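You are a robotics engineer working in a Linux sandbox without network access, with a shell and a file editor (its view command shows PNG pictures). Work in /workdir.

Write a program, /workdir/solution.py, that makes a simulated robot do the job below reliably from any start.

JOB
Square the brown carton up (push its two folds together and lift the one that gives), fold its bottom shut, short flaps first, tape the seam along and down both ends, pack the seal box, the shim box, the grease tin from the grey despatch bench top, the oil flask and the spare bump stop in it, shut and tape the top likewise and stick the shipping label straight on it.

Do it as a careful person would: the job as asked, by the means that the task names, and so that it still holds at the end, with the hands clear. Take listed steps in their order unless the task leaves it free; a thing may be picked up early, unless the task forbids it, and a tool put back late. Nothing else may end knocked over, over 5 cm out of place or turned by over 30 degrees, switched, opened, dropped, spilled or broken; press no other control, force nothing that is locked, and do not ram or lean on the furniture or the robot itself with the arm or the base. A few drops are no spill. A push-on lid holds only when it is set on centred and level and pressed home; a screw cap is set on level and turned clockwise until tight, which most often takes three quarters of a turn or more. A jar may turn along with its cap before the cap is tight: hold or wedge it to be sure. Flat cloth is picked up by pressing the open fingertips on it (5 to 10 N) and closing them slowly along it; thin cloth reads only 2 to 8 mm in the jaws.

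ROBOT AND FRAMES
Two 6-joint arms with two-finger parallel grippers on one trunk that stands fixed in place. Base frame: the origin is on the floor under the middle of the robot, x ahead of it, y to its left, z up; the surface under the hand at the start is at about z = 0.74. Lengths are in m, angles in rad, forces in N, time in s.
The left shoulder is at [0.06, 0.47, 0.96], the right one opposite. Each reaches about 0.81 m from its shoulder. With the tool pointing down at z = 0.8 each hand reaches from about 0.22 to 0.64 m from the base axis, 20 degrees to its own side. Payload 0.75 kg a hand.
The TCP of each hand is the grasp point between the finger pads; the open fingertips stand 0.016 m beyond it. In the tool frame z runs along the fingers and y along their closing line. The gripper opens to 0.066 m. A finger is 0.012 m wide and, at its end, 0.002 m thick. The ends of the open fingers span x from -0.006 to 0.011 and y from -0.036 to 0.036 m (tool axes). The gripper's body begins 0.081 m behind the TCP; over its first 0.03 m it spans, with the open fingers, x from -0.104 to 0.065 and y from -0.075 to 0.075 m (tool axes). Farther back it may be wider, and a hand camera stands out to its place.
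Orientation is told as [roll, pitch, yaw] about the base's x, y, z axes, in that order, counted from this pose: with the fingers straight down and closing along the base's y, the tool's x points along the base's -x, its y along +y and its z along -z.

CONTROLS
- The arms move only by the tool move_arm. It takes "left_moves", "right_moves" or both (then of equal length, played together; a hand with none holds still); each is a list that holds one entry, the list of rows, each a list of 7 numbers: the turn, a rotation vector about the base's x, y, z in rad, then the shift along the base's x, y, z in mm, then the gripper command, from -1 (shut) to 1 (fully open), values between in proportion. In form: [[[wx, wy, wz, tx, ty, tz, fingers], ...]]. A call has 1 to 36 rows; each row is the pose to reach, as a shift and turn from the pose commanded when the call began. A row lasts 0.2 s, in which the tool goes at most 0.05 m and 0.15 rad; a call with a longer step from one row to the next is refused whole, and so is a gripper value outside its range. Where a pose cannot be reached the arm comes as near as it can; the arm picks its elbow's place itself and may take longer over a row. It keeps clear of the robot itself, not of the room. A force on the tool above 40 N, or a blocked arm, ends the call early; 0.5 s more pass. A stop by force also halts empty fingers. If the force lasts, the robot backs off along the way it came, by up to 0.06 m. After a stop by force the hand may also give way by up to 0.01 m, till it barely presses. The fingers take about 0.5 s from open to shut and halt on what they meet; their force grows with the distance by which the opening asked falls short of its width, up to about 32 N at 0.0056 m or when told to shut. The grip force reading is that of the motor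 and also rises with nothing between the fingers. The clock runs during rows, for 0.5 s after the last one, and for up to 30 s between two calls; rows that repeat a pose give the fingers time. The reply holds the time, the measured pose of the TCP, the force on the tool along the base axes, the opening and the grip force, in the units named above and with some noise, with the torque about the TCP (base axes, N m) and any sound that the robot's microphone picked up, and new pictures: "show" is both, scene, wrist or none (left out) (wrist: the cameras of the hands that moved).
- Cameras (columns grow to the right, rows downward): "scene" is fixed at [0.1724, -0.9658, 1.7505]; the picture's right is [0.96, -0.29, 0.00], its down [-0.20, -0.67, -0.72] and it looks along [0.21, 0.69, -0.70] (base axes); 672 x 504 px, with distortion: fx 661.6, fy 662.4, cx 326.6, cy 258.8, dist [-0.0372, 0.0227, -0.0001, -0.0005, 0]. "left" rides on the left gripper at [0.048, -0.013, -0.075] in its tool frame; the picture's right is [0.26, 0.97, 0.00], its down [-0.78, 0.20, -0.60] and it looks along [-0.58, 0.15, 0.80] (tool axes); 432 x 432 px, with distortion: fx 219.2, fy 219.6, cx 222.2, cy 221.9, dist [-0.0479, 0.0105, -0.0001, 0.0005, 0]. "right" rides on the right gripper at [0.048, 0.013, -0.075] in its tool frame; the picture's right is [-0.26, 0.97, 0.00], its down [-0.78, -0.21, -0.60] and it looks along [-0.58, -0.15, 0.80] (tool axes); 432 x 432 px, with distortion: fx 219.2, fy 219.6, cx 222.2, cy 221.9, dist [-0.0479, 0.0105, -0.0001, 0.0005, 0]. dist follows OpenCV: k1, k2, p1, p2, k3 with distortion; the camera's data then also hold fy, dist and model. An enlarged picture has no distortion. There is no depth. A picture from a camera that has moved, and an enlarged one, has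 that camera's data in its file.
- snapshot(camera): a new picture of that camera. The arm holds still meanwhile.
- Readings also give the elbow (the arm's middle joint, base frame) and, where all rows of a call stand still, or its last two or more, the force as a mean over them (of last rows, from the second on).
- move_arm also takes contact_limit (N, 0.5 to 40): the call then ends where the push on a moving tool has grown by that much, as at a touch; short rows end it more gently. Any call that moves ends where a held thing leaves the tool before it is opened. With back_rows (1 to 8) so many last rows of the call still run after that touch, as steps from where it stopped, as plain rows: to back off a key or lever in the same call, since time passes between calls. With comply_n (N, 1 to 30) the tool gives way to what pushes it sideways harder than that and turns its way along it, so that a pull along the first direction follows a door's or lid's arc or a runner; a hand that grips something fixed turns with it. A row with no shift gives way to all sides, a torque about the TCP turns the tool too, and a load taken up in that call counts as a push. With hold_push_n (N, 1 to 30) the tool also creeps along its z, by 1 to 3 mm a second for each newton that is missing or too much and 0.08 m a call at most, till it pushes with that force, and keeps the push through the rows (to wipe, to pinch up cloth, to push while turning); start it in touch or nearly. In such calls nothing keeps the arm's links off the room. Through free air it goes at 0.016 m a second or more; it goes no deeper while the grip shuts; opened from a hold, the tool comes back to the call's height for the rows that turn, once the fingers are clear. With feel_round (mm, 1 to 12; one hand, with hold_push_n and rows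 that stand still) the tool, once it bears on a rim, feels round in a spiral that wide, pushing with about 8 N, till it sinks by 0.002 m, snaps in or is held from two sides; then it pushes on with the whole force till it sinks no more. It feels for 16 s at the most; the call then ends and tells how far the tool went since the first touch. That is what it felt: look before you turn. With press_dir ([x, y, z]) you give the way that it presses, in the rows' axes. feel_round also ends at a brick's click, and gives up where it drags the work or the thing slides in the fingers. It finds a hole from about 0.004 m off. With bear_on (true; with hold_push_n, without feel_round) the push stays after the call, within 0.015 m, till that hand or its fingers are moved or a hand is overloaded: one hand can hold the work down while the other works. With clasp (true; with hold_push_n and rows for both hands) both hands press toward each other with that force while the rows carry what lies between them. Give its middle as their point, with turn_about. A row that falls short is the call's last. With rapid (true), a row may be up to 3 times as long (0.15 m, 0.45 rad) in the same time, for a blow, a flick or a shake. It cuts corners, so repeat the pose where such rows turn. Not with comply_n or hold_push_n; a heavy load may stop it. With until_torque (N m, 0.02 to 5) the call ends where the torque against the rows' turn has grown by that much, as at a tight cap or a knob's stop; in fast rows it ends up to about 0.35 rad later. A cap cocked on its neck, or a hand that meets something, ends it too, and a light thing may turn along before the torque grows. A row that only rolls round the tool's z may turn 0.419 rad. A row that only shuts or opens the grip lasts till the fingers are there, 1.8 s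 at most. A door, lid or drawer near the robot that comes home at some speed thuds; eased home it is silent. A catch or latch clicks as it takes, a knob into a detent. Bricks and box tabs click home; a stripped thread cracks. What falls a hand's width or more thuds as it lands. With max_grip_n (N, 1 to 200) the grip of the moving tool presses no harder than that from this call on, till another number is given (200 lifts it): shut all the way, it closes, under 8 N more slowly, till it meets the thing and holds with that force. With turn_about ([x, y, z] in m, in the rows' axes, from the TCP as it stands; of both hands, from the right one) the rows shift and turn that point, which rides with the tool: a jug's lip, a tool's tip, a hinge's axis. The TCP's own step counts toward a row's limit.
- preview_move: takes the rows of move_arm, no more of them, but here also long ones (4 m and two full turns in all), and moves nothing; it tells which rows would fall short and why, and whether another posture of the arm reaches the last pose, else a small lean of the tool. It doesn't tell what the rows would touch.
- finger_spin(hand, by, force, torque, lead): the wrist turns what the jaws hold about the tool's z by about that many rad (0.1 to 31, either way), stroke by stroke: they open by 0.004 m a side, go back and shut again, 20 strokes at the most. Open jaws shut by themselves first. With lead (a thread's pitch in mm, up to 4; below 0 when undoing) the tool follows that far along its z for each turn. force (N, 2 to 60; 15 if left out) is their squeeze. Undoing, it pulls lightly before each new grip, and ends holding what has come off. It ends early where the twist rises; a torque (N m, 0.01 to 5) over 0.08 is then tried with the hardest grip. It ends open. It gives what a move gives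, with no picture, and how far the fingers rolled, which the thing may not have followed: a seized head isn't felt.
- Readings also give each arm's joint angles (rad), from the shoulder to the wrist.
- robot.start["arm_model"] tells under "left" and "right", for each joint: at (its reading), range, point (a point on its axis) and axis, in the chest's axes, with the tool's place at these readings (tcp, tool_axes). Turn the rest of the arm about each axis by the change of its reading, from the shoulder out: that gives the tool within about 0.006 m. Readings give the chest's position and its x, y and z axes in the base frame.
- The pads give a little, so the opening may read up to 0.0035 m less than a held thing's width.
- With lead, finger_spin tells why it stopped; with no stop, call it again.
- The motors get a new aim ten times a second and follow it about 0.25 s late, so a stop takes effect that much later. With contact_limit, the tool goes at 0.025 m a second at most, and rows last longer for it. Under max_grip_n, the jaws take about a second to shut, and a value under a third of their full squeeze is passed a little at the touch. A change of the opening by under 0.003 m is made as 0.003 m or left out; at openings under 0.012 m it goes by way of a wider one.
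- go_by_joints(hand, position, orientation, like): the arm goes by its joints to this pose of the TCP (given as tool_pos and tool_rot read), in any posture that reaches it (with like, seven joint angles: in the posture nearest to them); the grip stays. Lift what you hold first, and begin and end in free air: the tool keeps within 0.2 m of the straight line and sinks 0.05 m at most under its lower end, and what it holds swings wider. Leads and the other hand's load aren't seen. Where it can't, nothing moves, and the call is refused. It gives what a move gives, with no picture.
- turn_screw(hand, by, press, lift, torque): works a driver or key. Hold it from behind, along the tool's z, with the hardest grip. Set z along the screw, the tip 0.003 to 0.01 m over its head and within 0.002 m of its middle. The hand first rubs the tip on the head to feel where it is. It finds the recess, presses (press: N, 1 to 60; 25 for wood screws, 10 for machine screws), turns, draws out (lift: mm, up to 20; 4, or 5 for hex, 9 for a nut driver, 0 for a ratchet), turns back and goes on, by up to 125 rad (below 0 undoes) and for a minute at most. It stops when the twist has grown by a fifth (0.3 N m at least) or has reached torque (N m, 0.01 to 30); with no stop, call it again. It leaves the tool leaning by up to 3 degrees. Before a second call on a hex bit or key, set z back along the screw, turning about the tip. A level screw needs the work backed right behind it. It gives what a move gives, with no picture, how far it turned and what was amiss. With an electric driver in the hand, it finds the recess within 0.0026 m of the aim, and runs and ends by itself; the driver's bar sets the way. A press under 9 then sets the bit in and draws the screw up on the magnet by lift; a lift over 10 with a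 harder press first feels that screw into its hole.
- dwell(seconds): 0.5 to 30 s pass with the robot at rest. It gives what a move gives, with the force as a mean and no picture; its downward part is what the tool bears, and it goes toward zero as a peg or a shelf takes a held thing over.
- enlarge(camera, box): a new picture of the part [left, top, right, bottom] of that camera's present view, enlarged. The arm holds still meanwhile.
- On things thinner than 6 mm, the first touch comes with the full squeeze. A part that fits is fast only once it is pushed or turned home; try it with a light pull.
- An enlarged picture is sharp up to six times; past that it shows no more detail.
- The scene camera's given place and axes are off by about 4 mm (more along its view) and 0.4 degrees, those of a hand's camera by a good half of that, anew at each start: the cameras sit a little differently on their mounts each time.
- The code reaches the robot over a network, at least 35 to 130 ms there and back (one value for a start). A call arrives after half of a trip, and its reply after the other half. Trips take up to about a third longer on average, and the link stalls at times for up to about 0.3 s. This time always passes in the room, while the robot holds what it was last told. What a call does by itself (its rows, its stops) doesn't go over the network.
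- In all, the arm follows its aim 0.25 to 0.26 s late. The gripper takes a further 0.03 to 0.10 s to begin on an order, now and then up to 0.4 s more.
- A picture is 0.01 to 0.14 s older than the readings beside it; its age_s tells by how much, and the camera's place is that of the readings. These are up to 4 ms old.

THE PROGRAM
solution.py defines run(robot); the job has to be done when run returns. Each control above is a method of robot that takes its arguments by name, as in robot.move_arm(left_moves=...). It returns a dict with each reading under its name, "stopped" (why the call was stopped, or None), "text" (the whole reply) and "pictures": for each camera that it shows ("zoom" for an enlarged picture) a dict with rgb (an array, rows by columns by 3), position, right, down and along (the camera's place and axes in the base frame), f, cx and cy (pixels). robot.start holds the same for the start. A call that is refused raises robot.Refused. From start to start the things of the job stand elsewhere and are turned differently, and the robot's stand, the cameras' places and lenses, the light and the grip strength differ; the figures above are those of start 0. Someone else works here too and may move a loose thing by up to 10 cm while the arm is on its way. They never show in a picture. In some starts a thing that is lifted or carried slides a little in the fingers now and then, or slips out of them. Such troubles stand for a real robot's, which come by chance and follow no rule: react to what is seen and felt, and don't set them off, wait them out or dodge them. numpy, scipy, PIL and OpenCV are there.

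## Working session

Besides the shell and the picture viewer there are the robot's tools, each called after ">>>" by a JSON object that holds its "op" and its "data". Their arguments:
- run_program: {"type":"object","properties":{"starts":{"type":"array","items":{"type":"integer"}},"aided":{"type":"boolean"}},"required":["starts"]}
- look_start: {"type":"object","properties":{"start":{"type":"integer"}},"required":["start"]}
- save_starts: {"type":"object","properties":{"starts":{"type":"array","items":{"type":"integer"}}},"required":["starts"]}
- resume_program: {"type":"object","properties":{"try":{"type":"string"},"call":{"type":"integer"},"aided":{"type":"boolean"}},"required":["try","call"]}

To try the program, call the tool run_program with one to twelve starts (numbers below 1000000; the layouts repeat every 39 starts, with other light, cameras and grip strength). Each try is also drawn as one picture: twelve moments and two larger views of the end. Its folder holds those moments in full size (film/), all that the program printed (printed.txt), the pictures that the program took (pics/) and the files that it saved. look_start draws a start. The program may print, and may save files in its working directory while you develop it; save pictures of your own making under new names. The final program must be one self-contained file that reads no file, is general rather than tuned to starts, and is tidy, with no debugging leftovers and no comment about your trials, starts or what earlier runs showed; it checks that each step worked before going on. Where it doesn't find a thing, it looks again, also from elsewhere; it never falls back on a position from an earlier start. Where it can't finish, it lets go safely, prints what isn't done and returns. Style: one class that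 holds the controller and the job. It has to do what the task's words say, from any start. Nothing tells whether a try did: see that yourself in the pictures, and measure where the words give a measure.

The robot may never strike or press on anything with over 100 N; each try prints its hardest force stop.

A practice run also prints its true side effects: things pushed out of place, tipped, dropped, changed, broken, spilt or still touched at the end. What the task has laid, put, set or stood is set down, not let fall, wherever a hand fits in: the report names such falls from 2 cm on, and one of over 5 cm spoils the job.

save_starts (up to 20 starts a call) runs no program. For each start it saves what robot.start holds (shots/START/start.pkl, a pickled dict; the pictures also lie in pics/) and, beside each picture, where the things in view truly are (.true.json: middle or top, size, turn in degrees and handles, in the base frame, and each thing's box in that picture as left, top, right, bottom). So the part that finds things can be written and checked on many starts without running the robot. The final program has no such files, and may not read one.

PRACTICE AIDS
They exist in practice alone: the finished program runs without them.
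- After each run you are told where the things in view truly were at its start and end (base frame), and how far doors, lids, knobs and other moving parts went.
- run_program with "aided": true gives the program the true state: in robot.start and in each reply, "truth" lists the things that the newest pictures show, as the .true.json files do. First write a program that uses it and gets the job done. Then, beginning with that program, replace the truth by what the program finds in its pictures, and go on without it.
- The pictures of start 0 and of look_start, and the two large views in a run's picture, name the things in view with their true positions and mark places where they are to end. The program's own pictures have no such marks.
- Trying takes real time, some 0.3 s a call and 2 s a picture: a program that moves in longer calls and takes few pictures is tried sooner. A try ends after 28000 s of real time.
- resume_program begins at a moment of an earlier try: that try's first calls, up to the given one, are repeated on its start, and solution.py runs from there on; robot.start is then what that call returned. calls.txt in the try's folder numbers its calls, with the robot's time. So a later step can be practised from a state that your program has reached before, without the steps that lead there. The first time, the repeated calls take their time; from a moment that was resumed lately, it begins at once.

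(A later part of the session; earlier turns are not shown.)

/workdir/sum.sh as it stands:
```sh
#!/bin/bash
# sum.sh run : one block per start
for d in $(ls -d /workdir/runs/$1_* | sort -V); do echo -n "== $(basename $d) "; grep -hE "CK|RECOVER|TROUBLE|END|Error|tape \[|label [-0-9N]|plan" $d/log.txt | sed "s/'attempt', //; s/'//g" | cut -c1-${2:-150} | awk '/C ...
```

>>> {"op": "run_program", "data": {"starts": [1,2,9,13,4,10,7,25], "aided": true}}

```text
start 1: the program ran to its end; ended at 1100 s after 668 calls; force stops 0; side effects: none; picture: runs/095_start1/film.png
truly, at the start (base frame, m): brown carton middle [0.47, -0.115, 0.742], turned -90.0 degrees; seal box middle [0.458, 0.29, 0.756], turned 163.0 degrees; brown carton inside top [0.425, -0.115, 0.828], turned -90.0 degrees; shim box middle [0.424, 0.106, 0.751], turned -175.0 degrees; grease tin middle [0.337, 0.213, 0.753], turned -52.0 degrees; oil flask middle [0.44, 0.193, 0.755], turned -93.0 degrees; spare bump stop middle [0.54, 0.072, 0.76], turned 147.0 degrees; shipping label middle [0.625, 0.145, 0.815], turned -90.0 degrees; brown carton left bottom flap middle [0.38, -0.08, 0.749], turned to 0.0 degrees (shut 90.0, open 0.0); brown carton front bottom flap middle [0.376, -0.115, 0.742], turned to 0.0 degrees (shut 90.0, open 0.0); label feeder middle [0.651, 0.145, 0.777], turned -90.0 degrees; brown carton back bottom flap middle [0.376, -0.285, 0.752], turned to 0.0 degrees (shut 90.0, open 0.0); brown carton left wall middle [0.47, -0.08, 0.749], turned to 2.0 degrees (shut 90.0, open 0.0); brown carton right bottom flap middle [0.38, -0.32, 0.745], turned to -0.0 degrees (shut 90.0, open 0.0); brown carton back wall middle [0.47, -0.285, 0.752], turned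 to 178.0 degrees (shut 90.0, open 0.0); brown carton left top flap middle [0.56, -0.08, 0.749], turned to 0.0 degrees (shut 90.0, open 0.0)
truly, at the end (base frame, m): brown carton middle [0.47, 0.018, 0.792], turned -73.0 degrees; seal box middle [0.343, -0.024, 0.762], turned 109.0 degrees; brown carton inside top [0.387, -0.007, 0.748], turned -73.0 degrees; shim box middle [0.371, -0.099, 0.758], turned 105.0 degrees; grease tin middle [0.335, -0.028, 0.791], turned -136.0 degrees; oil flask middle [0.433, -0.002, 0.76], turned -71.0 degrees; spare bump stop middle [0.446, 0.0, 0.795], turned 4.0 degrees; shipping label middle [0.625, 0.145, 0.815], turned -90.0 degrees; brown carton right top flap middle [0.422, -0.127, 0.882], turned to 0.0 degrees (shut 90.0, open 0.0); brown carton left top flap middle [0.353, 0.106, 0.882], turned to 1.1 degrees (shut 90.0, open 0.0); brown carton right wall middle [0.422, -0.127, 0.792], turned to 87.8 degrees (shut 90.0, open 0.0); brown carton left wall middle [0.352, 0.107, 0.792], turned to 87.8 degrees (shut 90.0, open 0.0); brown carton front top flap middle [0.48, 0.021, 0.885], turned to -13.8 degrees (shut 90.0, open 0.0); brown carton right bottom flap middle [0.409, -0.086, 0.746], turned to 89.9 degrees (shut 90.0, open 0.0); brown carton back top flap middle [0.299, -0.04, 0.886], turned to -8.5 degrees (shut 90.0, open 0.0); brown carton left bottom flap middle [0.366, 0.066, 0.746], turned to 89.9 degrees (shut 90.0, open 0.0)
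truly, parts that move: brown carton left bottom flap turns from 90 (shut) to 0 (open) degrees: 0 at the start, 0 to 152.5 on the way, 89.9 at the end; brown carton front bottom flap turns from 90 (shut) to 0 (open) degrees: 0 at the start, 0 to 90.3 on the way, 90.2 at the end; brown carton back bottom flap turns from 90 (shut) to 0 (open) degrees: 0 at the start, 0 to 90.3 on the way, 90.2 at the end; brown carton left wall turns from 90 (shut) to 0 (open) degrees: 2 at the start, 2 to 135 on the way, 87.8 at the end; brown carton right bottom flap turns from 90 (shut) to 0 (open) degrees: -0 at the start, -0 to 152.5 on the way, 89.9 at the end; brown carton back wall turns from 90 (shut) to 0 (open) degrees: 178 at the start, 45 to 178 on the way, 92.2 at the end; brown carton left top flap turns from 90 (shut) to 0 (open) degrees: 0 at the start, 0 to 1.9 on the way, 1.1 at the end; brown carton right wall turns from 90 (shut) to 0 (open) degrees: 2 at the start, 2 to 135 on the way, 87.8 at the end

start 2: the program ran to its end; ended at 1545 s after 887 calls; force stops 0; side effects: none; picture: runs/095_start2/film.png
truly, at the start (base frame, m): brown carton middle [0.467, -0.152, 0.742], turned -82.0 degrees; seal box middle [0.264, -0.027, 0.756], turned -80.0 degrees; brown carton inside top [0.423, -0.158, 0.828], turned -82.0 degrees; shim box middle [0.372, 0.038, 0.751], turned -115.0 degrees; grease tin middle [0.492, 0.081, 0.753], turned 123.0 degrees; oil flask middle [0.451, 0.197, 0.755], turned 121.0 degrees; spare bump stop middle [0.304, 0.198, 0.76], turned -138.0 degrees; shipping label middle [0.616, 0.122, 0.815], turned -86.0 degrees; brown carton back wall middle [0.49, -0.321, 0.752], turned to 178.0 degrees (shut 90.0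, open 0.0); brown carton back bottom flap middle [0.397, -0.333, 0.752], turned to 0.0 degrees (shut 90.0, open 0.0); brown carton back top flap middle [0.583, -0.308, 0.752], turned to 0.0 degrees (shut 90.0, open 0.0); brown carton front bottom flap middle [0.374, -0.165, 0.742], turned to 0.0 degrees (shut 90.0, open 0.0); brown carton left wall middle [0.462, -0.117, 0.749], turned to 2.0 degrees (shut 90.0, open 0.0); brown carton left bottom flap middle [0.373, -0.13, 0.749], turned to 0.0 degrees (shut 90.0, open 0.0); brown carton front top flap middle [0.56, -0.139, 0.742], turned to 0.0 degrees (shut 90.0, open 0.0); brown carton left top flap middle [0.551, -0.105, 0.749], turned to 0.0 degrees (shut 90.0, open 0.0)
truly, at the end (base frame, m): brown carton middle [0.384, -0.007, 0.792], turned -38.0 degrees; shim box middle [0.368, -0.162, 0.758], turned -36.0 degrees; grease tin middle [0.302, -0.122, 0.79], turned 136.0 degrees; oil flask middle [0.365, -0.044, 0.76], turned 141.0 degrees; spare bump stop middle [0.365, -0.039, 0.795], turned 150.0 degrees; shipping label middle [0.616, 0.122, 0.815], turned -86.0 degrees; brown carton back top flap middle [0.278, -0.149, 0.886], turned to -3.7 degrees (shut 90.0, open 0.0); brown carton left top flap middle [0.27, -0.028, 0.843], turned to 84.9 degrees (shut 90.0, open 0.0); brown carton left wall middle [0.236, -0.002, 0.792], turned to 88.4 degrees (shut 90.0, open 0.0); brown carton front top flap middle [0.388, -0.001, 0.886], turned to -10.3 degrees (shut 90.0, open 0.0); brown carton back wall middle [0.28, -0.147, 0.792], turned to 91.6 degrees (shut 90.0, open 0.0); brown carton right top flap middle [0.393, -0.127, 0.841], turned to 87.1 degrees (shut 90.0, open 0.0); brown carton right wall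 middle [0.428, -0.152, 0.792], turned to 88.4 degrees (shut 90.0, open 0.0); brown carton right bottom flap middle [0.393, -0.127, 0.746], turned to 89.8 degrees (shut 90.0, open 0.0)
truly, parts that move: brown carton back wall turns from 90 (shut) to 0 (open) degrees: 178 at the start, 45 to 178 on the way, 91.6 at the end; brown carton back bottom flap turns from 90 (shut) to 0 (open) degrees: 0 at the start, 0 to 90.4 on the way, 90.1 at the end; brown carton back top flap turns from 90 (shut) to 0 (open) degrees: 0 at the start, -18.2 to 2.3 on the way, -3.7 at the end; brown carton front bottom flap turns from 90 (shut) to 0 (open) degrees: 0 at the start, 0 to 90.4 on the way, 90.1 at the end; brown carton left wall turns from 90 (shut) to 0 (open) degrees: 2 at the start, 2 to 135 on the way, 88.4 at the end; brown carton left bottom flap turns from 90 (shut) to 0 (open) degrees: 0 at the start, 0 to 151.1 on the way, 89.8 at the end; brown carton front top flap turns from 90 (shut) to 0 (open) degrees: 0 at the start, -24.8 to 1.1 on the way, -10.3 at the end; brown carton left top flap turns from 90 (shut) to 0 (open) degrees: 0 at the start, 0 to 140.1 on the way, 84.9 at the end

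start 9: the program ran to its end; ended at 528 s after 301 calls; force stops 0; side effects: none; picture: runs/095_start9/film.png
truly, at the start (base frame, m): brown carton middle [0.347, -0.178, 0.742], turned -63.0 degrees; seal box middle [0.31, 0.251, 0.756], turned 157.0 degrees; brown carton inside top [0.307, -0.199, 0.828], turned -63.0 degrees; shim box middle [0.421, 0.069, 0.751], turned 169.0 degrees; grease tin middle [0.317, 0.006, 0.753], turned 47.0 degrees; oil flask middle [0.269, 0.107, 0.755], turned -98.0 degrees; spare bump stop middle [0.555, -0.026, 0.76], turned 141.0 degrees; shipping label middle [0.514, 0.166, 0.815], turned -99.0 degrees; brown carton back wall middle [0.424, -0.329, 0.752], turned to 178.0 degrees (shut 90.0, open 0.0); brown carton back top flap middle [0.508, -0.287, 0.752], turned to 0.0 degrees (shut 90.0, open 0.0); brown carton left wall middle [0.331, -0.147, 0.749], turned to 2.0 degrees (shut 90.0, open 0.0); brown carton front top flap middle [0.43, -0.135, 0.742], turned to 0.0 degrees (shut 90.0, open 0.0); brown carton left top flap middle [0.411, -0.106, 0.749], turned to 0.0 degrees (shut 90.0, open 0.0); brown carton back bottom flap middle [0.341, -0.372, 0.752], turned to 0.0 degrees (shut 90.0, open 0.0); brown carton front bottom flap middle [0.263, -0.221, 0.742], turned to 0.0 degrees (shut 90.0, open 0.0); brown carton left bottom flap middle [0.251, -0.188, 0.749], turned to 0.0 degrees (shut 90.0, open 0.0)
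truly, at the end (base frame, m): brown carton middle [0.3, -0.173, 0.876], turned -32.0 degrees; seal box middle [0.382, 0.299, 0.756], turned 154.0 degrees; brown carton inside top [0.346, -0.099, 0.921], turned -32.0 degrees; shim box middle [0.248, 0.161, 0.751], turned 35.0 degrees; grease tin middle [0.246, 0.262, 0.753], turned -67.0 degrees; oil flask middle [0.593, 0.301, 0.755], turned -19.0 degrees; shipping label middle [0.514, 0.166, 0.815], turned -99.0 degrees; brown carton front bottom flap middle [0.315, -0.15, 0.961], turned to 39.2 degrees (shut 90.0, open 0.0); brown carton back bottom flap middle [0.387, -0.03, 0.97], turned to 8.8 degrees (shut 90.0, open 0.0); brown carton left bottom flap middle [0.279, -0.057, 0.921], turned to 92.9 degrees (shut 90.0, open 0.0); brown carton left wall middle [0.242, -0.034, 0.876], turned to 90.5 degrees (shut 90.0, open 0.0); brown carton right bottom flap middle [0.412, -0.141, 0.922], turned to 91.7 degrees (shut 90.0, open 0.0); brown carton back wall middle [0.391, -0.025, 0.876], turned to 89.5 degrees (shut 90.0, open 0.0); brown carton right wall middle [0.449, -0.163, 0.876], turned to 90.5 degrees (shut 90.0, open 0.0); brown carton front top flap middle [0.301, -0.172, 0.783], turned to 1.6 degrees (shut 90.0, open 0.0); brown carton left top flap middle [0.243, -0.035, 0.787], turned to 1.3 degrees (shut 90.0, open 0.0)
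truly, parts that move: brown carton back wall turns from 90 (shut) to 0 (open) degrees: 178 at the start, 45 to 178 on the way, 89.5 at the end; brown carton back top flap turns from 90 (shut) to 0 (open) degrees: 0 at the start, -6.6 to 0 on the way, -1 at the end; brown carton left wall turns from 90 (shut) to 0 (open) degrees: 2 at the start, 2 to 135 on the way, 90.5 at the end; brown carton front top flap turns from 90 (shut) to 0 (open) degrees: 0 at the start, 0 to 6.3 on the way, 1.6 at the end; brown carton left top flap turns from 90 (shut) to 0 (open) degrees: 0 at the start, 0 to 1.3 on the way, 1.3 at the end; brown carton back bottom flap turns from 90 (shut) to 0 (open) degrees: 0 at the start, -0.5 to 21.5 on the way, 8.8 at the end; brown carton front bottom flap turns from 90 (shut) to 0 (open) degrees: 0 at the start, -0.3 to 71.8 on the way, 39.2 at the end; brown carton left bottom flap turns from 90 (shut) to 0 (open) degrees: 0 at the start, 0 to 152.6 on the way, 92.9 at the end

start 13: the program ran to its end; ended at 1047 s after 600 calls; force stops 2, the hardest at 40 N; side effects: w carton left top is still touched; w carton right top is still touched; picture: runs/095_start13/film.png
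truly, at the start (base frame, m): brown carton middle [0.381, -0.17, 0.742], turned -85.0 degrees; seal box middle [0.324, 0.148, 0.756], turned 119.0 degrees; brown carton inside top [0.337, -0.173, 0.828], turned -85.0 degrees; shim box middle [0.248, -0.003, 0.751], turned -48.0 degrees; grease tin middle [0.373, 0.048, 0.753], turned 84.0 degrees; oil flask middle [0.386, 0.292, 0.755], turned -157.0 degrees; spare bump stop middle [0.423, 0.144, 0.76], turned 160.0 degrees; shipping label middle [0.525, 0.125, 0.815], turned -79.0 degrees; label feeder middle [0.55, 0.13, 0.777], turned -79.0 degrees; brown carton left bottom flap middle [0.289, -0.142, 0.749], turned to 0.0 degrees (shut 90.0, open 0.0); brown carton left wall middle [0.378, -0.135, 0.749], turned to 2.0 degrees (shut 90.0, open 0.0); brown carton front bottom flap middle [0.288, -0.177, 0.742], turned to 0.0 degrees (shut 90.0, open 0.0); brown carton left top flap middle [0.468, -0.127, 0.749], turned to 0.0 degrees (shut 90.0, open 0.0); brown carton front top flap middle [0.475, -0.162, 0.742], turned to 0.0 degrees (shut 90.0, open 0.0); brown carton back bottom flap middle [0.302, -0.347, 0.752], turned to 0.0 degrees (shut 90.0, open 0.0); brown carton back wall middle [0.395, -0.339, 0.752], turned to 178.0 degrees (shut 90.0, open 0.0)
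truly, at the end (base frame, m): brown carton middle [0.417, -0.03, 0.792], turned -83.0 degrees; seal box middle [0.285, -0.047, 0.762], turned -84.0 degrees; brown carton inside top [0.331, -0.04, 0.748], turned -83.0 degrees; shim box middle [0.296, -0.135, 0.758], turned -76.0 degrees; grease tin middle [0.284, -0.053, 0.79], turned -7.0 degrees; oil flask middle [0.379, -0.035, 0.76], turned 99.0 degrees; spare bump stop middle [0.383, -0.039, 0.796], turned 50.0 degrees; shipping label middle [0.525, 0.125, 0.815], turned -79.0 degrees; brown carton right top flap middle [0.344, -0.149, 0.88], turned to 19.9 degrees (shut 90.0, open 0.0); brown carton left top flap middle [0.32, 0.058, 0.877], turned to 28.2 degrees (shut 90.0, open 0.0); brown carton front top flap middle [0.424, -0.029, 0.886], turned to -8.6 degrees (shut 90.0, open 0.0); brown carton right wall middle [0.346, -0.163, 0.792], turned to 88.5 degrees (shut 90.0, open 0.0); brown carton left wall middle [0.317, 0.078, 0.792], turned to 88.5 degrees (shut 90.0, open 0.0); brown carton left bottom flap middle [0.323, 0.036, 0.746], turned to 89.9 degrees (shut 90.0, open 0.0); brown carton back top flap middle [0.24, -0.056, 0.886], turned to -7.8 degrees (shut 90.0, open 0.0); brown carton right bottom flap middle [0.34, -0.121, 0.746], turned to 89.9 degrees (shut 90.0, open 0.0)
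truly, parts that move: brown carton left bottom flap turns from 90 (shut) to 0 (open) degrees: 0 at the start, 0 to 143.8 on the way, 89.9 at the end; brown carton left wall turns from 90 (shut) to 0 (open) degrees: 2 at the start, 2 to 135 on the way, 88.5 at the end; brown carton front bottom flap turns from 90 (shut) to 0 (open) degrees: 0 at the start, -1.5 to 90.3 on the way, 90.2 at the end; brown carton left top flap turns from 90 (shut) to 0 (open) degrees: 0 at the start, 0 to 28.2 on the way, 28.2 at the end; brown carton front top flap turns from 90 (shut) to 0 (open) degrees: 0 at the start, -22 to 2.2 on the way, -8.6 at the end; brown carton back bottom flap turns from 90 (shut) to 0 (open) degrees: 0 at the start, -3.3 to 90.3 on the way, 90.2 at the end; brown carton back wall turns from 90 (shut) to 0 (open) degrees: 178 at the start, 45 to 178 on the way, 91.5 at the end; brown carton right wall turns from 90 (shut) to 0 (open) degrees: 2 at the start, 2 to 135 on the way, 88.5 at the end

start 4: the program ran to its end; ended at 763 s after 508 calls; force stops 2, the hardest at 43 N; side effects: w carton right is still touched; picture: runs/095_start4/film.png
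truly, at the start (base frame, m): brown carton middle [0.411, -0.306, 0.742], turned -100.0 degrees; seal box middle [0.334, 0.146, 0.756], turned 15.0 degrees; brown carton inside top [0.367, -0.298, 0.828], turned -100.0 degrees; shim box middle [0.26, -0.079, 0.751], turned 85.0 degrees; grease tin middle [0.344, -0.108, 0.753], turned -83.0 degrees; oil flask middle [0.389, -0.007, 0.755], turned 24.0 degrees; spare bump stop middle [0.441, 0.099, 0.76], turned 37.0 degrees; shipping label middle [0.525, -0.005, 0.815], turned -90.0 degrees; label feeder middle [0.551, -0.005, 0.777], turned -90.0 degrees; brown carton back wall middle [0.38, -0.473, 0.752], turned to 178.0 degrees (shut 90.0, open 0.0); brown carton back bottom flap middle [0.288, -0.457, 0.752], turned to 0.0 degrees (shut 90.0, open 0.0); brown carton back top flap middle [0.473, -0.49, 0.752], turned to 0.0 degrees (shut 90.0, open 0.0); brown carton right wall middle [0.374, -0.508, 0.745], turned to 2.0 degrees (shut 90.0, open 0.0); brown carton left bottom flap middle [0.329, -0.256, 0.749], turned to 0.0 degrees (shut 90.0, open 0.0); brown carton right bottom flap middle [0.286, -0.492, 0.745], turned to -0.0 degrees (shut 90.0, open 0.0); brown carton right top flap middle [0.463, -0.524, 0.745], turned to -0.0 degrees (shut 90.0, open 0.0)
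truly, at the end (base frame, m): brown carton middle [0.387, -0.217, 0.742], turned -91.0 degrees; seal box middle [0.412, 0.202, 0.756], turned -37.0 degrees; brown carton inside top [0.342, -0.216, 0.829], turned -91.0 degrees; shim box middle [0.663, 0.195, 0.751], turned 148.0 degrees; oil flask middle [0.539, 0.181, 0.755], turned -31.0 degrees; spare bump stop middle [0.25, 0.118, 0.76], turned 2.0 degrees; shipping label middle [0.525, -0.006, 0.815], turned -89.0 degrees; brown carton right wall middle [0.385, -0.278, 0.805], turned to 135.0 degrees (shut 90.0, open 0.0); brown carton back wall middle [0.389, -0.096, 0.866], turned to 45.0 degrees (shut 90.0, open 0.0); brown carton right top flap middle [0.475, -0.28, 0.806], turned to -0.0 degrees (shut 90.0, open 0.0); brown carton back top flap middle [0.481, -0.099, 0.88], turned to -17.6 degrees (shut 90.0, open 0.0); brown carton right bottom flap middle [0.295, -0.276, 0.805], turned to -0.4 degrees (shut 90.0, open 0.0); brown carton back bottom flap middle [0.295, -0.094, 0.865], turned to 0.3 degrees (shut 90.0, open 0.0); brown carton front top flap middle [0.481, -0.219, 0.743], turned to 0.0 degrees (shut 90.0, open 0.0); brown carton left wall middle [0.391, -0.035, 0.803], turned to 135.0 degrees (shut 90.0, open 0.0); brown carton front bottom flap middle [0.294, -0.214, 0.742], turned to 1.3 degrees (shut 90.0, open 0.0)
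truly, parts that move: brown carton back wall turns from 90 (shut) to 0 (open) degrees: 178 at the start, 45 to 178 on the way, 45 at the end; brown carton back bottom flap turns from 90 (shut) to 0 (open) degrees: 0 at the start, 0 to 0.3 on the way, 0.3 at the end; brown carton back top flap turns from 90 (shut) to 0 (open) degrees: 0 at the start, -17.7 to 0.3 on the way, -17.6 at the end; brown carton right wall turns from 90 (shut) to 0 (open) degrees: 2 at the start, 2 to 135 on the way, 135 at the end; brown carton left bottom flap turns from 90 (shut) to 0 (open) degrees: 0 at the start, 0 to 0.3 on the way, 0.2 at the end; brown carton right bottom flap turns from 90 (shut) to 0 (open) degrees: -0 at the start, -0.4 to -0 on the way, -0.4 at the end; brown carton right top flap turns from 90 (shut) to 0 (open) degrees: -0 at the start, -0 to -0 on the way, -0 at the end; brown carton left wall turns from 90 (shut) to 0 (open) degrees: 2 at the start, 2 to 135 on the way, 135 at the end

start 10: the program ran to its end; ended at 526 s after 346 calls; force stops 0; side effects: none; picture: runs/095_start10/film.png
truly, at the start (base frame, m): brown carton middle [0.333, -0.234, 0.742], turned -80.0 degrees; seal box middle [0.242, 0.132, 0.756], turned -160.0 degrees; brown carton inside top [0.289, -0.241, 0.828], turned -80.0 degrees; shim box middle [0.345, -0.036, 0.751], turned -68.0 degrees; grease tin middle [0.538, -0.109, 0.753], turned 70.0 degrees; oil flask middle [0.335, 0.212, 0.755], turned 178.0 degrees; spare bump stop middle [0.382, 0.117, 0.76], turned 4.0 degrees; shipping label middle [0.474, 0.017, 0.815], turned -75.0 degrees; label feeder middle [0.499, 0.024, 0.777], turned -75.0 degrees; brown carton left wall middle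 [0.327, -0.199, 0.749], turned to 2.0 degrees (shut 90.0, open 0.0); brown carton back wall middle [0.362, -0.401, 0.752], turned to 178.0 degrees (shut 90.0, open 0.0); brown carton front bottom flap middle [0.24, -0.25, 0.742], turned to 0.0 degrees (shut 90.0, open 0.0); brown carton front top flap middle [0.425, -0.218, 0.742], turned to 0.0 degrees (shut 90.0, open 0.0); brown carton left bottom flap middle [0.238, -0.214, 0.749], turned to 0.0 degrees (shut 90.0, open 0.0); brown carton left top flap middle [0.415, -0.184, 0.749], turned to 0.0 degrees (shut 90.0, open 0.0); brown carton back bottom flap middle [0.269, -0.417, 0.752], turned to 0.0 degrees (shut 90.0, open 0.0)
truly, at the end (base frame, m): seal box middle [0.242, 0.132, 0.756], turned -160.0 degrees; brown carton inside top [0.289, -0.241, 0.828], turned -80.0 degrees; shim box middle [0.345, -0.036, 0.751], turned -68.0 degrees; grease tin middle [0.538, -0.109, 0.753], turned 70.0 degrees; oil flask middle [0.335, 0.212, 0.755], turned 178.0 degrees; spare bump stop middle [0.382, 0.117, 0.76], turned 4.0 degrees; shipping label middle [0.474, 0.017, 0.815], turned -75.0 degrees; brown carton back bottom flap middle [0.269, -0.417, 0.752], turned to 0.0 degrees (shut 90.0, open 0.0); brown carton right bottom flap middle [0.279, -0.451, 0.745], turned to -0.0 degrees (shut 90.0, open 0.0); brown carton back wall middle [0.362, -0.401, 0.752], turned to 178.0 degrees (shut 90.0, open 0.0); brown carton right wall middle [0.368, -0.436, 0.745], turned to 2.0 degrees (shut 90.0, open 0.0); red tape gun middle [0.368, -0.6, 0.769], turned 21.0 degrees; brown carton right top flap middle [0.456, -0.42, 0.745], turned to -0.0 degrees (shut 90.0, open 0.0); brown carton back top flap middle [0.454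, -0.385, 0.752], turned to 0.0 degrees (shut 90.0, open 0.0); brown carton front bottom flap middle [0.24, -0.25, 0.742], turned to 0.0 degrees (shut 90.0, open 0.0); brown carton left bottom flap middle [0.238, -0.214, 0.749], turned to 0.0 degrees (shut 90.0, open 0.0)
truly, parts that move: brown carton left wall turns from 90 (shut) to 0 (open) degrees: 2 at the start, 2 to 2 on the way, 2 at the end; brown carton back wall turns from 90 (shut) to 0 (open) degrees: 178 at the start, 178 to 178 on the way, 178 at the end; brown carton front bottom flap turns from 90 (shut) to 0 (open) degrees: 0 at the start, 0 to 0 on the way, 0 at the end; brown carton front top flap turns from 90 (shut) to 0 (open) degrees: 0 at the start, 0 to 0 on the way, 0 at the end; brown carton left bottom flap turns from 90 (shut) to 0 (open) degrees: 0 at the start, 0 to 0 on the way, 0 at the end; brown carton left top flap turns from 90 (shut) to 0 (open) degrees: 0 at the start, 0 to 0 on the way, 0 at the end; brown carton back bottom flap turns from 90 (shut) to 0 (open) degrees: 0 at the start, 0 to 0 on the way, 0 at the end; brown carton right wall turns from 90 (shut) to 0 (open) degrees: 2 at the start, 2 to 2 on the way, 2 at the end

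start 7: the program ran to its end; ended at 1173 s after 751 calls; force stops 0; side effects: none; picture: runs/095_start7/film.png
truly, at the start (base frame, m): brown carton middle [0.444, -0.126, 0.742], turned -92.0 degrees; seal box middle [0.276, 0.214, 0.756], turned -94.0 degrees; brown carton inside top [0.399, -0.125, 0.828], turned -92.0 degrees; shim box middle [0.239, 0.03, 0.751], turned -119.0 degrees; grease tin middle [0.24, -0.174, 0.753], turned 69.0 degrees; oil flask middle [0.383, 0.125, 0.755], turned 79.0 degrees; spare bump stop middle [0.251, -0.049, 0.76], turned -81.0 degrees; shipping label middle [0.516, 0.103, 0.815], turned -103.0 degrees; brown carton back wall middle [0.439, -0.296, 0.752], turned to 178.0 degrees (shut 90.0, open 0.0); brown carton back bottom flap middle [0.346, -0.293, 0.752], turned to 0.0 degrees (shut 90.0, open 0.0); brown carton back top flap middle [0.533, -0.298, 0.752], turned to 0.0 degrees (shut 90.0, open 0.0); brown carton front bottom flap middle [0.35, -0.123, 0.742], turned to 0.0 degrees (shut 90.0, open 0.0); brown carton left wall middle [0.445, -0.091, 0.749], turned to 2.0 degrees (shut 90.0, open 0.0); label feeder middle [0.541, 0.098, 0.777], turned -103.0 degrees; brown carton left bottom flap middle [0.355, -0.088, 0.749], turned to 0.0 degrees (shut 90.0, open 0.0); brown carton front top flap middle [0.538, -0.129, 0.742], turned to 0.0 degrees (shut 90.0, open 0.0)
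truly, at the end (base frame, m): brown carton middle [0.389, -0.172, 0.742], turned -74.0 degrees; seal box middle [0.371, 0.299, 0.756], turned -168.0 degrees; brown carton inside top [0.346, -0.185, 0.828], turned -74.0 degrees; shim box middle [0.256, 0.294, 0.751], turned -126.0 degrees; grease tin middle [0.62, 0.312, 0.753], turned 128.0 degrees; oil flask middle [0.501, 0.298, 0.755], turned 157.0 degrees; spare bump stop middle [0.394, 0.217, 0.76], turned 51.0 degrees; shipping label middle [0.516, 0.103, 0.815], turned -103.0 degrees; brown carton back bottom flap middle [0.347, -0.362, 0.751], turned to 0.4 degrees (shut 90.0, open 0.0); brown carton left wall middle [0.379, -0.138, 0.749], turned to 2.0 degrees (shut 90.0, open 0.0); brown carton left bottom flap middle [0.293, -0.164, 0.748], turned to 0.2 degrees (shut 90.0, open 0.0); brown carton left top flap middle [0.466, -0.113, 0.748], turned to 0.2 degrees (shut 90.0, open 0.0); brown carton front bottom flap middle [0.299, -0.199, 0.742], turned to 0.0 degrees (shut 90.0, open 0.0); brown carton back wall middle [0.437, -0.335, 0.752], turned to 178.0 degrees (shut 90.0, open 0.0); brown carton front top flap middle [0.479, -0.146, 0.742], turned to 0.0 degrees (shut 90.0, open 0.0); label feeder middle [0.541, 0.098, 0.777], turned -103.0 degrees
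truly, parts that move: brown carton back wall turns from 90 (shut) to 0 (open) degrees: 178 at the start, 178 to 178 on the way, 178 at the end; brown carton back bottom flap turns from 90 (shut) to 0 (open) degrees: 0 at the start, 0 to 0.4 on the way, 0.4 at the end; brown carton back top flap turns from 90 (shut) to 0 (open) degrees: 0 at the start, 0 to 0.4 on the way, 0.4 at the end; brown carton front bottom flap turns from 90 (shut) to 0 (open) degrees: 0 at the start, 0 to 0.1 on the way, 0 at the end; brown carton left wall turns from 90 (shut) to 0 (open) degrees: 2 at the start, 2 to 2 on the way, 2 at the end; brown carton left bottom flap turns from 90 (shut) to 0 (open) degrees: 0 at the start, 0 to 0.2 on the way, 0.2 at the end; brown carton front top flap turns from 90 (shut) to 0 (open) degrees: 0 at the start, 0 to 0.1 on the way, 0 at the end; brown carton left top flap turns from 90 (shut) to 0 (open) degrees: 0 at the start, 0 to 0.2 on the way, 0.2 at the end

start 25: the program ran to its end; ended at 1335 s after 817 calls; force stops 0; side effects: none; picture: runs/095_start25/film.png
truly, at the start (base frame, m): seal box middle [0.442, 0.228, 0.756], turned -107.0 degrees; brown carton inside top [0.479, -0.172, 0.828], turned -84.0 degrees; shim box middle [0.398, 0.067, 0.751], turned -97.0 degrees; grease tin middle [0.484, 0.124, 0.753], turned -28.0 degrees; oil flask middle [0.558, 0.219, 0.755], turned 172.0 degrees; spare bump stop middle [0.541, 0.007, 0.76], turned 117.0 degrees; shipping label middle [0.674, 0.161, 0.815], turned -79.0 degrees; brown carton front bottom flap middle [0.43, -0.177, 0.742], turned to 0.0 degrees (shut 90.0, open 0.0); brown carton left bottom flap middle [0.431, -0.142, 0.749], turned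 to 0.0 degrees (shut 90.0, open 0.0); brown carton back bottom flap middle [0.447, -0.346, 0.752], turned to 0.0 degrees (shut 90.0, open 0.0); brown carton left wall middle [0.52, -0.133, 0.749], turned to 2.0 degrees (shut 90.0, open 0.0); brown carton right bottom flap middle [0.455, -0.381, 0.745], turned to -0.0 degrees (shut 90.0, open 0.0); brown carton back wall middle [0.541, -0.337, 0.752], turned to 178.0 degrees (shut 90.0, open 0.0); brown carton right wall middle [0.544, -0.372, 0.745], turned to 2.0 degrees (shut 90.0, open 0.0); brown carton left top flap middle [0.61, -0.124, 0.749], turned to 0.0 degrees (shut 90.0, open 0.0); brown carton front top flap middle [0.617, -0.158, 0.742], turned to 0.0 degrees (shut 90.0, open 0.0)
truly, at the end (base frame, m): brown carton middle [0.35, -0.174, 0.876], turned -24.0 degrees; brown carton inside top [0.386, -0.095, 0.921], turned -24.0 degrees; shim box middle [0.65, 0.28, 0.751], turned -65.0 degrees; oil flask middle [0.558, 0.219, 0.755], turned 172.0 degrees; spare bump stop middle [0.366, 0.325, 0.76], turned -138.0 degrees; shipping label middle [0.674, 0.161, 0.815], turned -79.0 degrees; brown carton front bottom flap middle [0.363, -0.147, 0.958], turned to 43.7 degrees (shut 90.0, open 0.0); brown carton back bottom flap middle [0.428, -0.02, 0.97], turned to 1.0 degrees (shut 90.0, open 0.0); brown carton left bottom flap middle [0.317, -0.066, 0.921], turned to 92.5 degrees (shut 90.0, open 0.0); brown carton right bottom flap middle [0.462, -0.128, 0.923], turned to 90.2 degrees (shut 90.0, open 0.0); brown carton left wall middle [0.278, -0.046, 0.876], turned to 87.7 degrees (shut 90.0, open 0.0); brown carton back wall middle [0.428, -0.019, 0.876], turned to 92.3 degrees (shut 90.0, open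 0.0); brown carton right wall middle [0.5, -0.147, 0.876], turned to 87.7 degrees (shut 90.0, open 0.0); brown carton front top flap middle [0.351, -0.173, 0.783], turned to 1.6 degrees (shut 90.0, open 0.0); brown carton left top flap middle [0.278, -0.046, 0.787], turned to 0.0 degrees (shut 90.0, open 0.0); brown carton back top flap middle [0.428, -0.018, 0.783], turned to -1.4 degrees (shut 90.0, open 0.0)
truly, parts that move: brown carton front bottom flap turns from 90 (shut) to 0 (open) degrees: 0 at the start, 0 to 83.4 on the way, 43.7 at the end; brown carton left bottom flap turns from 90 (shut) to 0 (open) degrees: 0 at the start, 0 to 152 on the way, 92.5 at the end; brown carton back bottom flap turns from 90 (shut) to 0 (open) degrees: 0 at the start, 0 to 14.4 on the way, 1 at the end; brown carton left wall turns from 90 (shut) to 0 (open) degrees: 2 at the start, 2 to 135 on the way, 87.7 at the end; brown carton right bottom flap turns from 90 (shut) to 0 (open) degrees: -0 at the start, -0 to 148.6 on the way, 90.2 at the end; brown carton back wall turns from 90 (shut) to 0 (open) degrees: 178 at the start, 45 to 178 on the way, 92.3 at the end; brown carton right wall turns from 90 (shut) to 0 (open) degrees: 2 at the start, 2 to 135 on the way, 87.7 at the end; brown carton left top flap turns from 90 (shut) to 0 (open) degrees: 0 at the start, 0 to 0 on the way, 0 at the end
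```

```bash
cd /workdir; ./sum.sh 094
```

```text
ls: cannot access '/workdir/runs/094_*': No such file or directory
```

```bash
cd /workdir && ./sum.sh 095 170
```

```text
== 095_start1 [62 96] plan (0.37,0.08,-90) (0.40,-0.06,-38) (0.39,-0.03,-75) edges 0.28 0.40 t 4.0 [seal box, shim box, grease tin, oil flask, spare bump stop]
survey:63 clear:174 square:289 stand:307 short1:322 
[398 674] tape [1. 1. 1.]
bottom:399 turn:430 seal:460 shim:490 grease:518 oil:547 spare:577 
[593 978] RECOVER the short flaps do not give [fold_short_flaps]
[618 1019] RECOVER the short flaps do not give [fold_short_flaps]
[643 1060] RECOVER the short flaps do not give [fold_short_flaps]
[668 1100] RECOVER the short flaps do not give [fold_short_flaps]
[668 1100] TROUBLE the short flaps do not give [fold_short_flaps]
== 095_start2 [62 93] plan (0.37,0.04,-90) (0.35,-0.08,-38) (0.36,-0.03,-83) edges 0.23 0.35 t 4.9 [seal box, shim box, grease tin, oil flask, spare bump stop]
survey:63 clear:167 square:282 stand:299 short1:314 
[375 648] RECOVER the right hand has no free way to [ 0.46 -0.67  0.88] [seal, return_gun, travel]
[433 773] RECOVER the right hand has no free way to [ 0.46 -0.67  0.88] [seal, return_gun, travel]
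[492 899] RECOVER the right hand has no free way to [ 0.47 -0.67  0.88] [seal, return_gun, travel]
[569 1060] tape [1. 1. 1.]
bottom:570 turn:601 seal:630 shim:659 grease:687 oil:716 spare:744 short2:771 
[819 1456] RECOVER the carton could not be set at its place [seal, shift]
[887 1545] RECOVER the carton could not be set at its place [seal, shift]
== 095_start4 [62 90] plan (0.37,-0.10,-90) (0.35,-0.10,-38) (0.33,-0.07,-83) edges 0.19 0.25 t 7.5 [seal box, shim box, grease tin, oil flask, spare bump stop]
survey:63 clear:178 
[230 344] RECOVER the flat carton could not be slid to its place [square, drag]
[290 432] RECOVER the flat carton could not be slid to its place [square, drag]
[416 620] RECOVER a move was stopped (stopped in row 6 (left hand): the force on the tool passed its limit at 40 N (the readings are from after the stop); the commanded p
[508 763] RECOVER a move was stopped (stopped in row 12 (right hand): the force on the tool passed its limit at 43 N (the readings are from after the stop); the commanded
[508 763] TROUBLE a move was stopped (stopped in row 12 (right hand): the force on the tool passed its limit at 43 N (the readings are from after the stop); the commanded
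== 095_start7 [62 94] plan (0.35,-0.04,-74) (0.39,-0.06,-38) (0.33,-0.05,-83) edges 0.20 0.36 t 8.3 [seal box, shim box, grease tin, oil flask, spare bump stop]
survey:63 clear:169 
[309 491] RECOVER the carton does not stay square [square]
[466 731] RECOVER the carton does not stay square [square]
[608 952] RECOVER the carton does not stay square [square]
[751 1173] RECOVER the carton does not stay square [square]
[751 1173] TROUBLE the carton does not stay square [square]
== 095_start9 [62 106] plan (0.35,-0.00,-90) (0.39,-0.06,-38) (0.35,-0.05,-83) edges 0.21 0.35 t 7.0 [seal box, shim box, grease tin, oil flask, spare bump stop]
survey:63 clear:173 square:223 stand:241 short1:256 
[277 498] RECOVER the long flaps do not lie flat [seal, fold_long_flaps]
[285 508] RECOVER the right arm cannot reach [ 0.44 -0.19  1.02] [seal, shift, tow, travel, solve]
[293 518] RECOVER the right arm cannot reach [ 0.44 -0.19  1.02] [seal, shift, tow, travel, solve]
[301 527] RECOVER the right arm cannot reach [ 0.44 -0.19  1.02] [seal, shift, tow, travel, solve]
[301 527] TROUBLE the right arm cannot reach [ 0.44 -0.19  1.02] [seal, shift, tow, travel, solve]
== 095_start10 [82 132] RECOVER the seal box was not found [prepare, survey, spot]
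[170 263] RECOVER the seal box was not found [prepare, survey, spot]
[258 395] RECOVER the seal box was not found [prepare, survey, spot]
[346 526] RECOVER the seal box was not found [prepare, survey, spot]
[346 526] TROUBLE the seal box was not found [prepare, survey, spot]
== 095_start13 [62 102] plan (0.37,0.02,-98) (0.39,-0.06,-38) (0.33,-0.05,-83) edges 0.20 0.40 t 2.9 [seal box, shim box, grease tin, spare bump stop]
survey:63 clear:149 
[197 319] RECOVER a move was stopped (stopped in row 5 (right hand): the force on the tool passed its limit at 40 N (the readings are from after the stop); the commanded 
[212 350] RECOVER a move was stopped (stopped in row 12 (right hand): the force on the tool passed its limit at 40 N (the readings are from after the stop); the commanded
square:221 
[229 383] RECOVER the carton is not between the hands [stand_up, carry, check]
stand:240 short1:256 
[335 596] tape [1. 1. 0.]
[335 596] RECOVER the tape does not cover the seam and both ends [seal]
[409 744] tape [1. 1. 1.]
bottom:410 turn:441 seal:470 shim:498 grease:526 oil:555 spare:584 
[600 1047] RECOVER the left arm cannot reach [0.35 0.04 0.8 ] [fold_short_flaps, move, solve]
== 095_start25 [62 102] plan (0.44,0.04,-82) (0.43,-0.06,-38) (0.44,0.01,-69) edges 0.33 0.35 t 4.8 [seal box, shim box, grease tin, spare bump stop]
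survey:63 clear:172 
[315 504] RECOVER the carton does not stay square [square]
[461 733] RECOVER the carton does not stay square [square]
[606 962] RECOVER the carton does not stay square [square]
square:756 stand:773 short1:788 
[809 1324] RECOVER the long flaps do not lie flat [seal, fold_long_flaps]
[817 1334] RECOVER the right arm cannot reach [ 0.5  -0.17  1.01] [seal, shift, tow, travel, solve]
```

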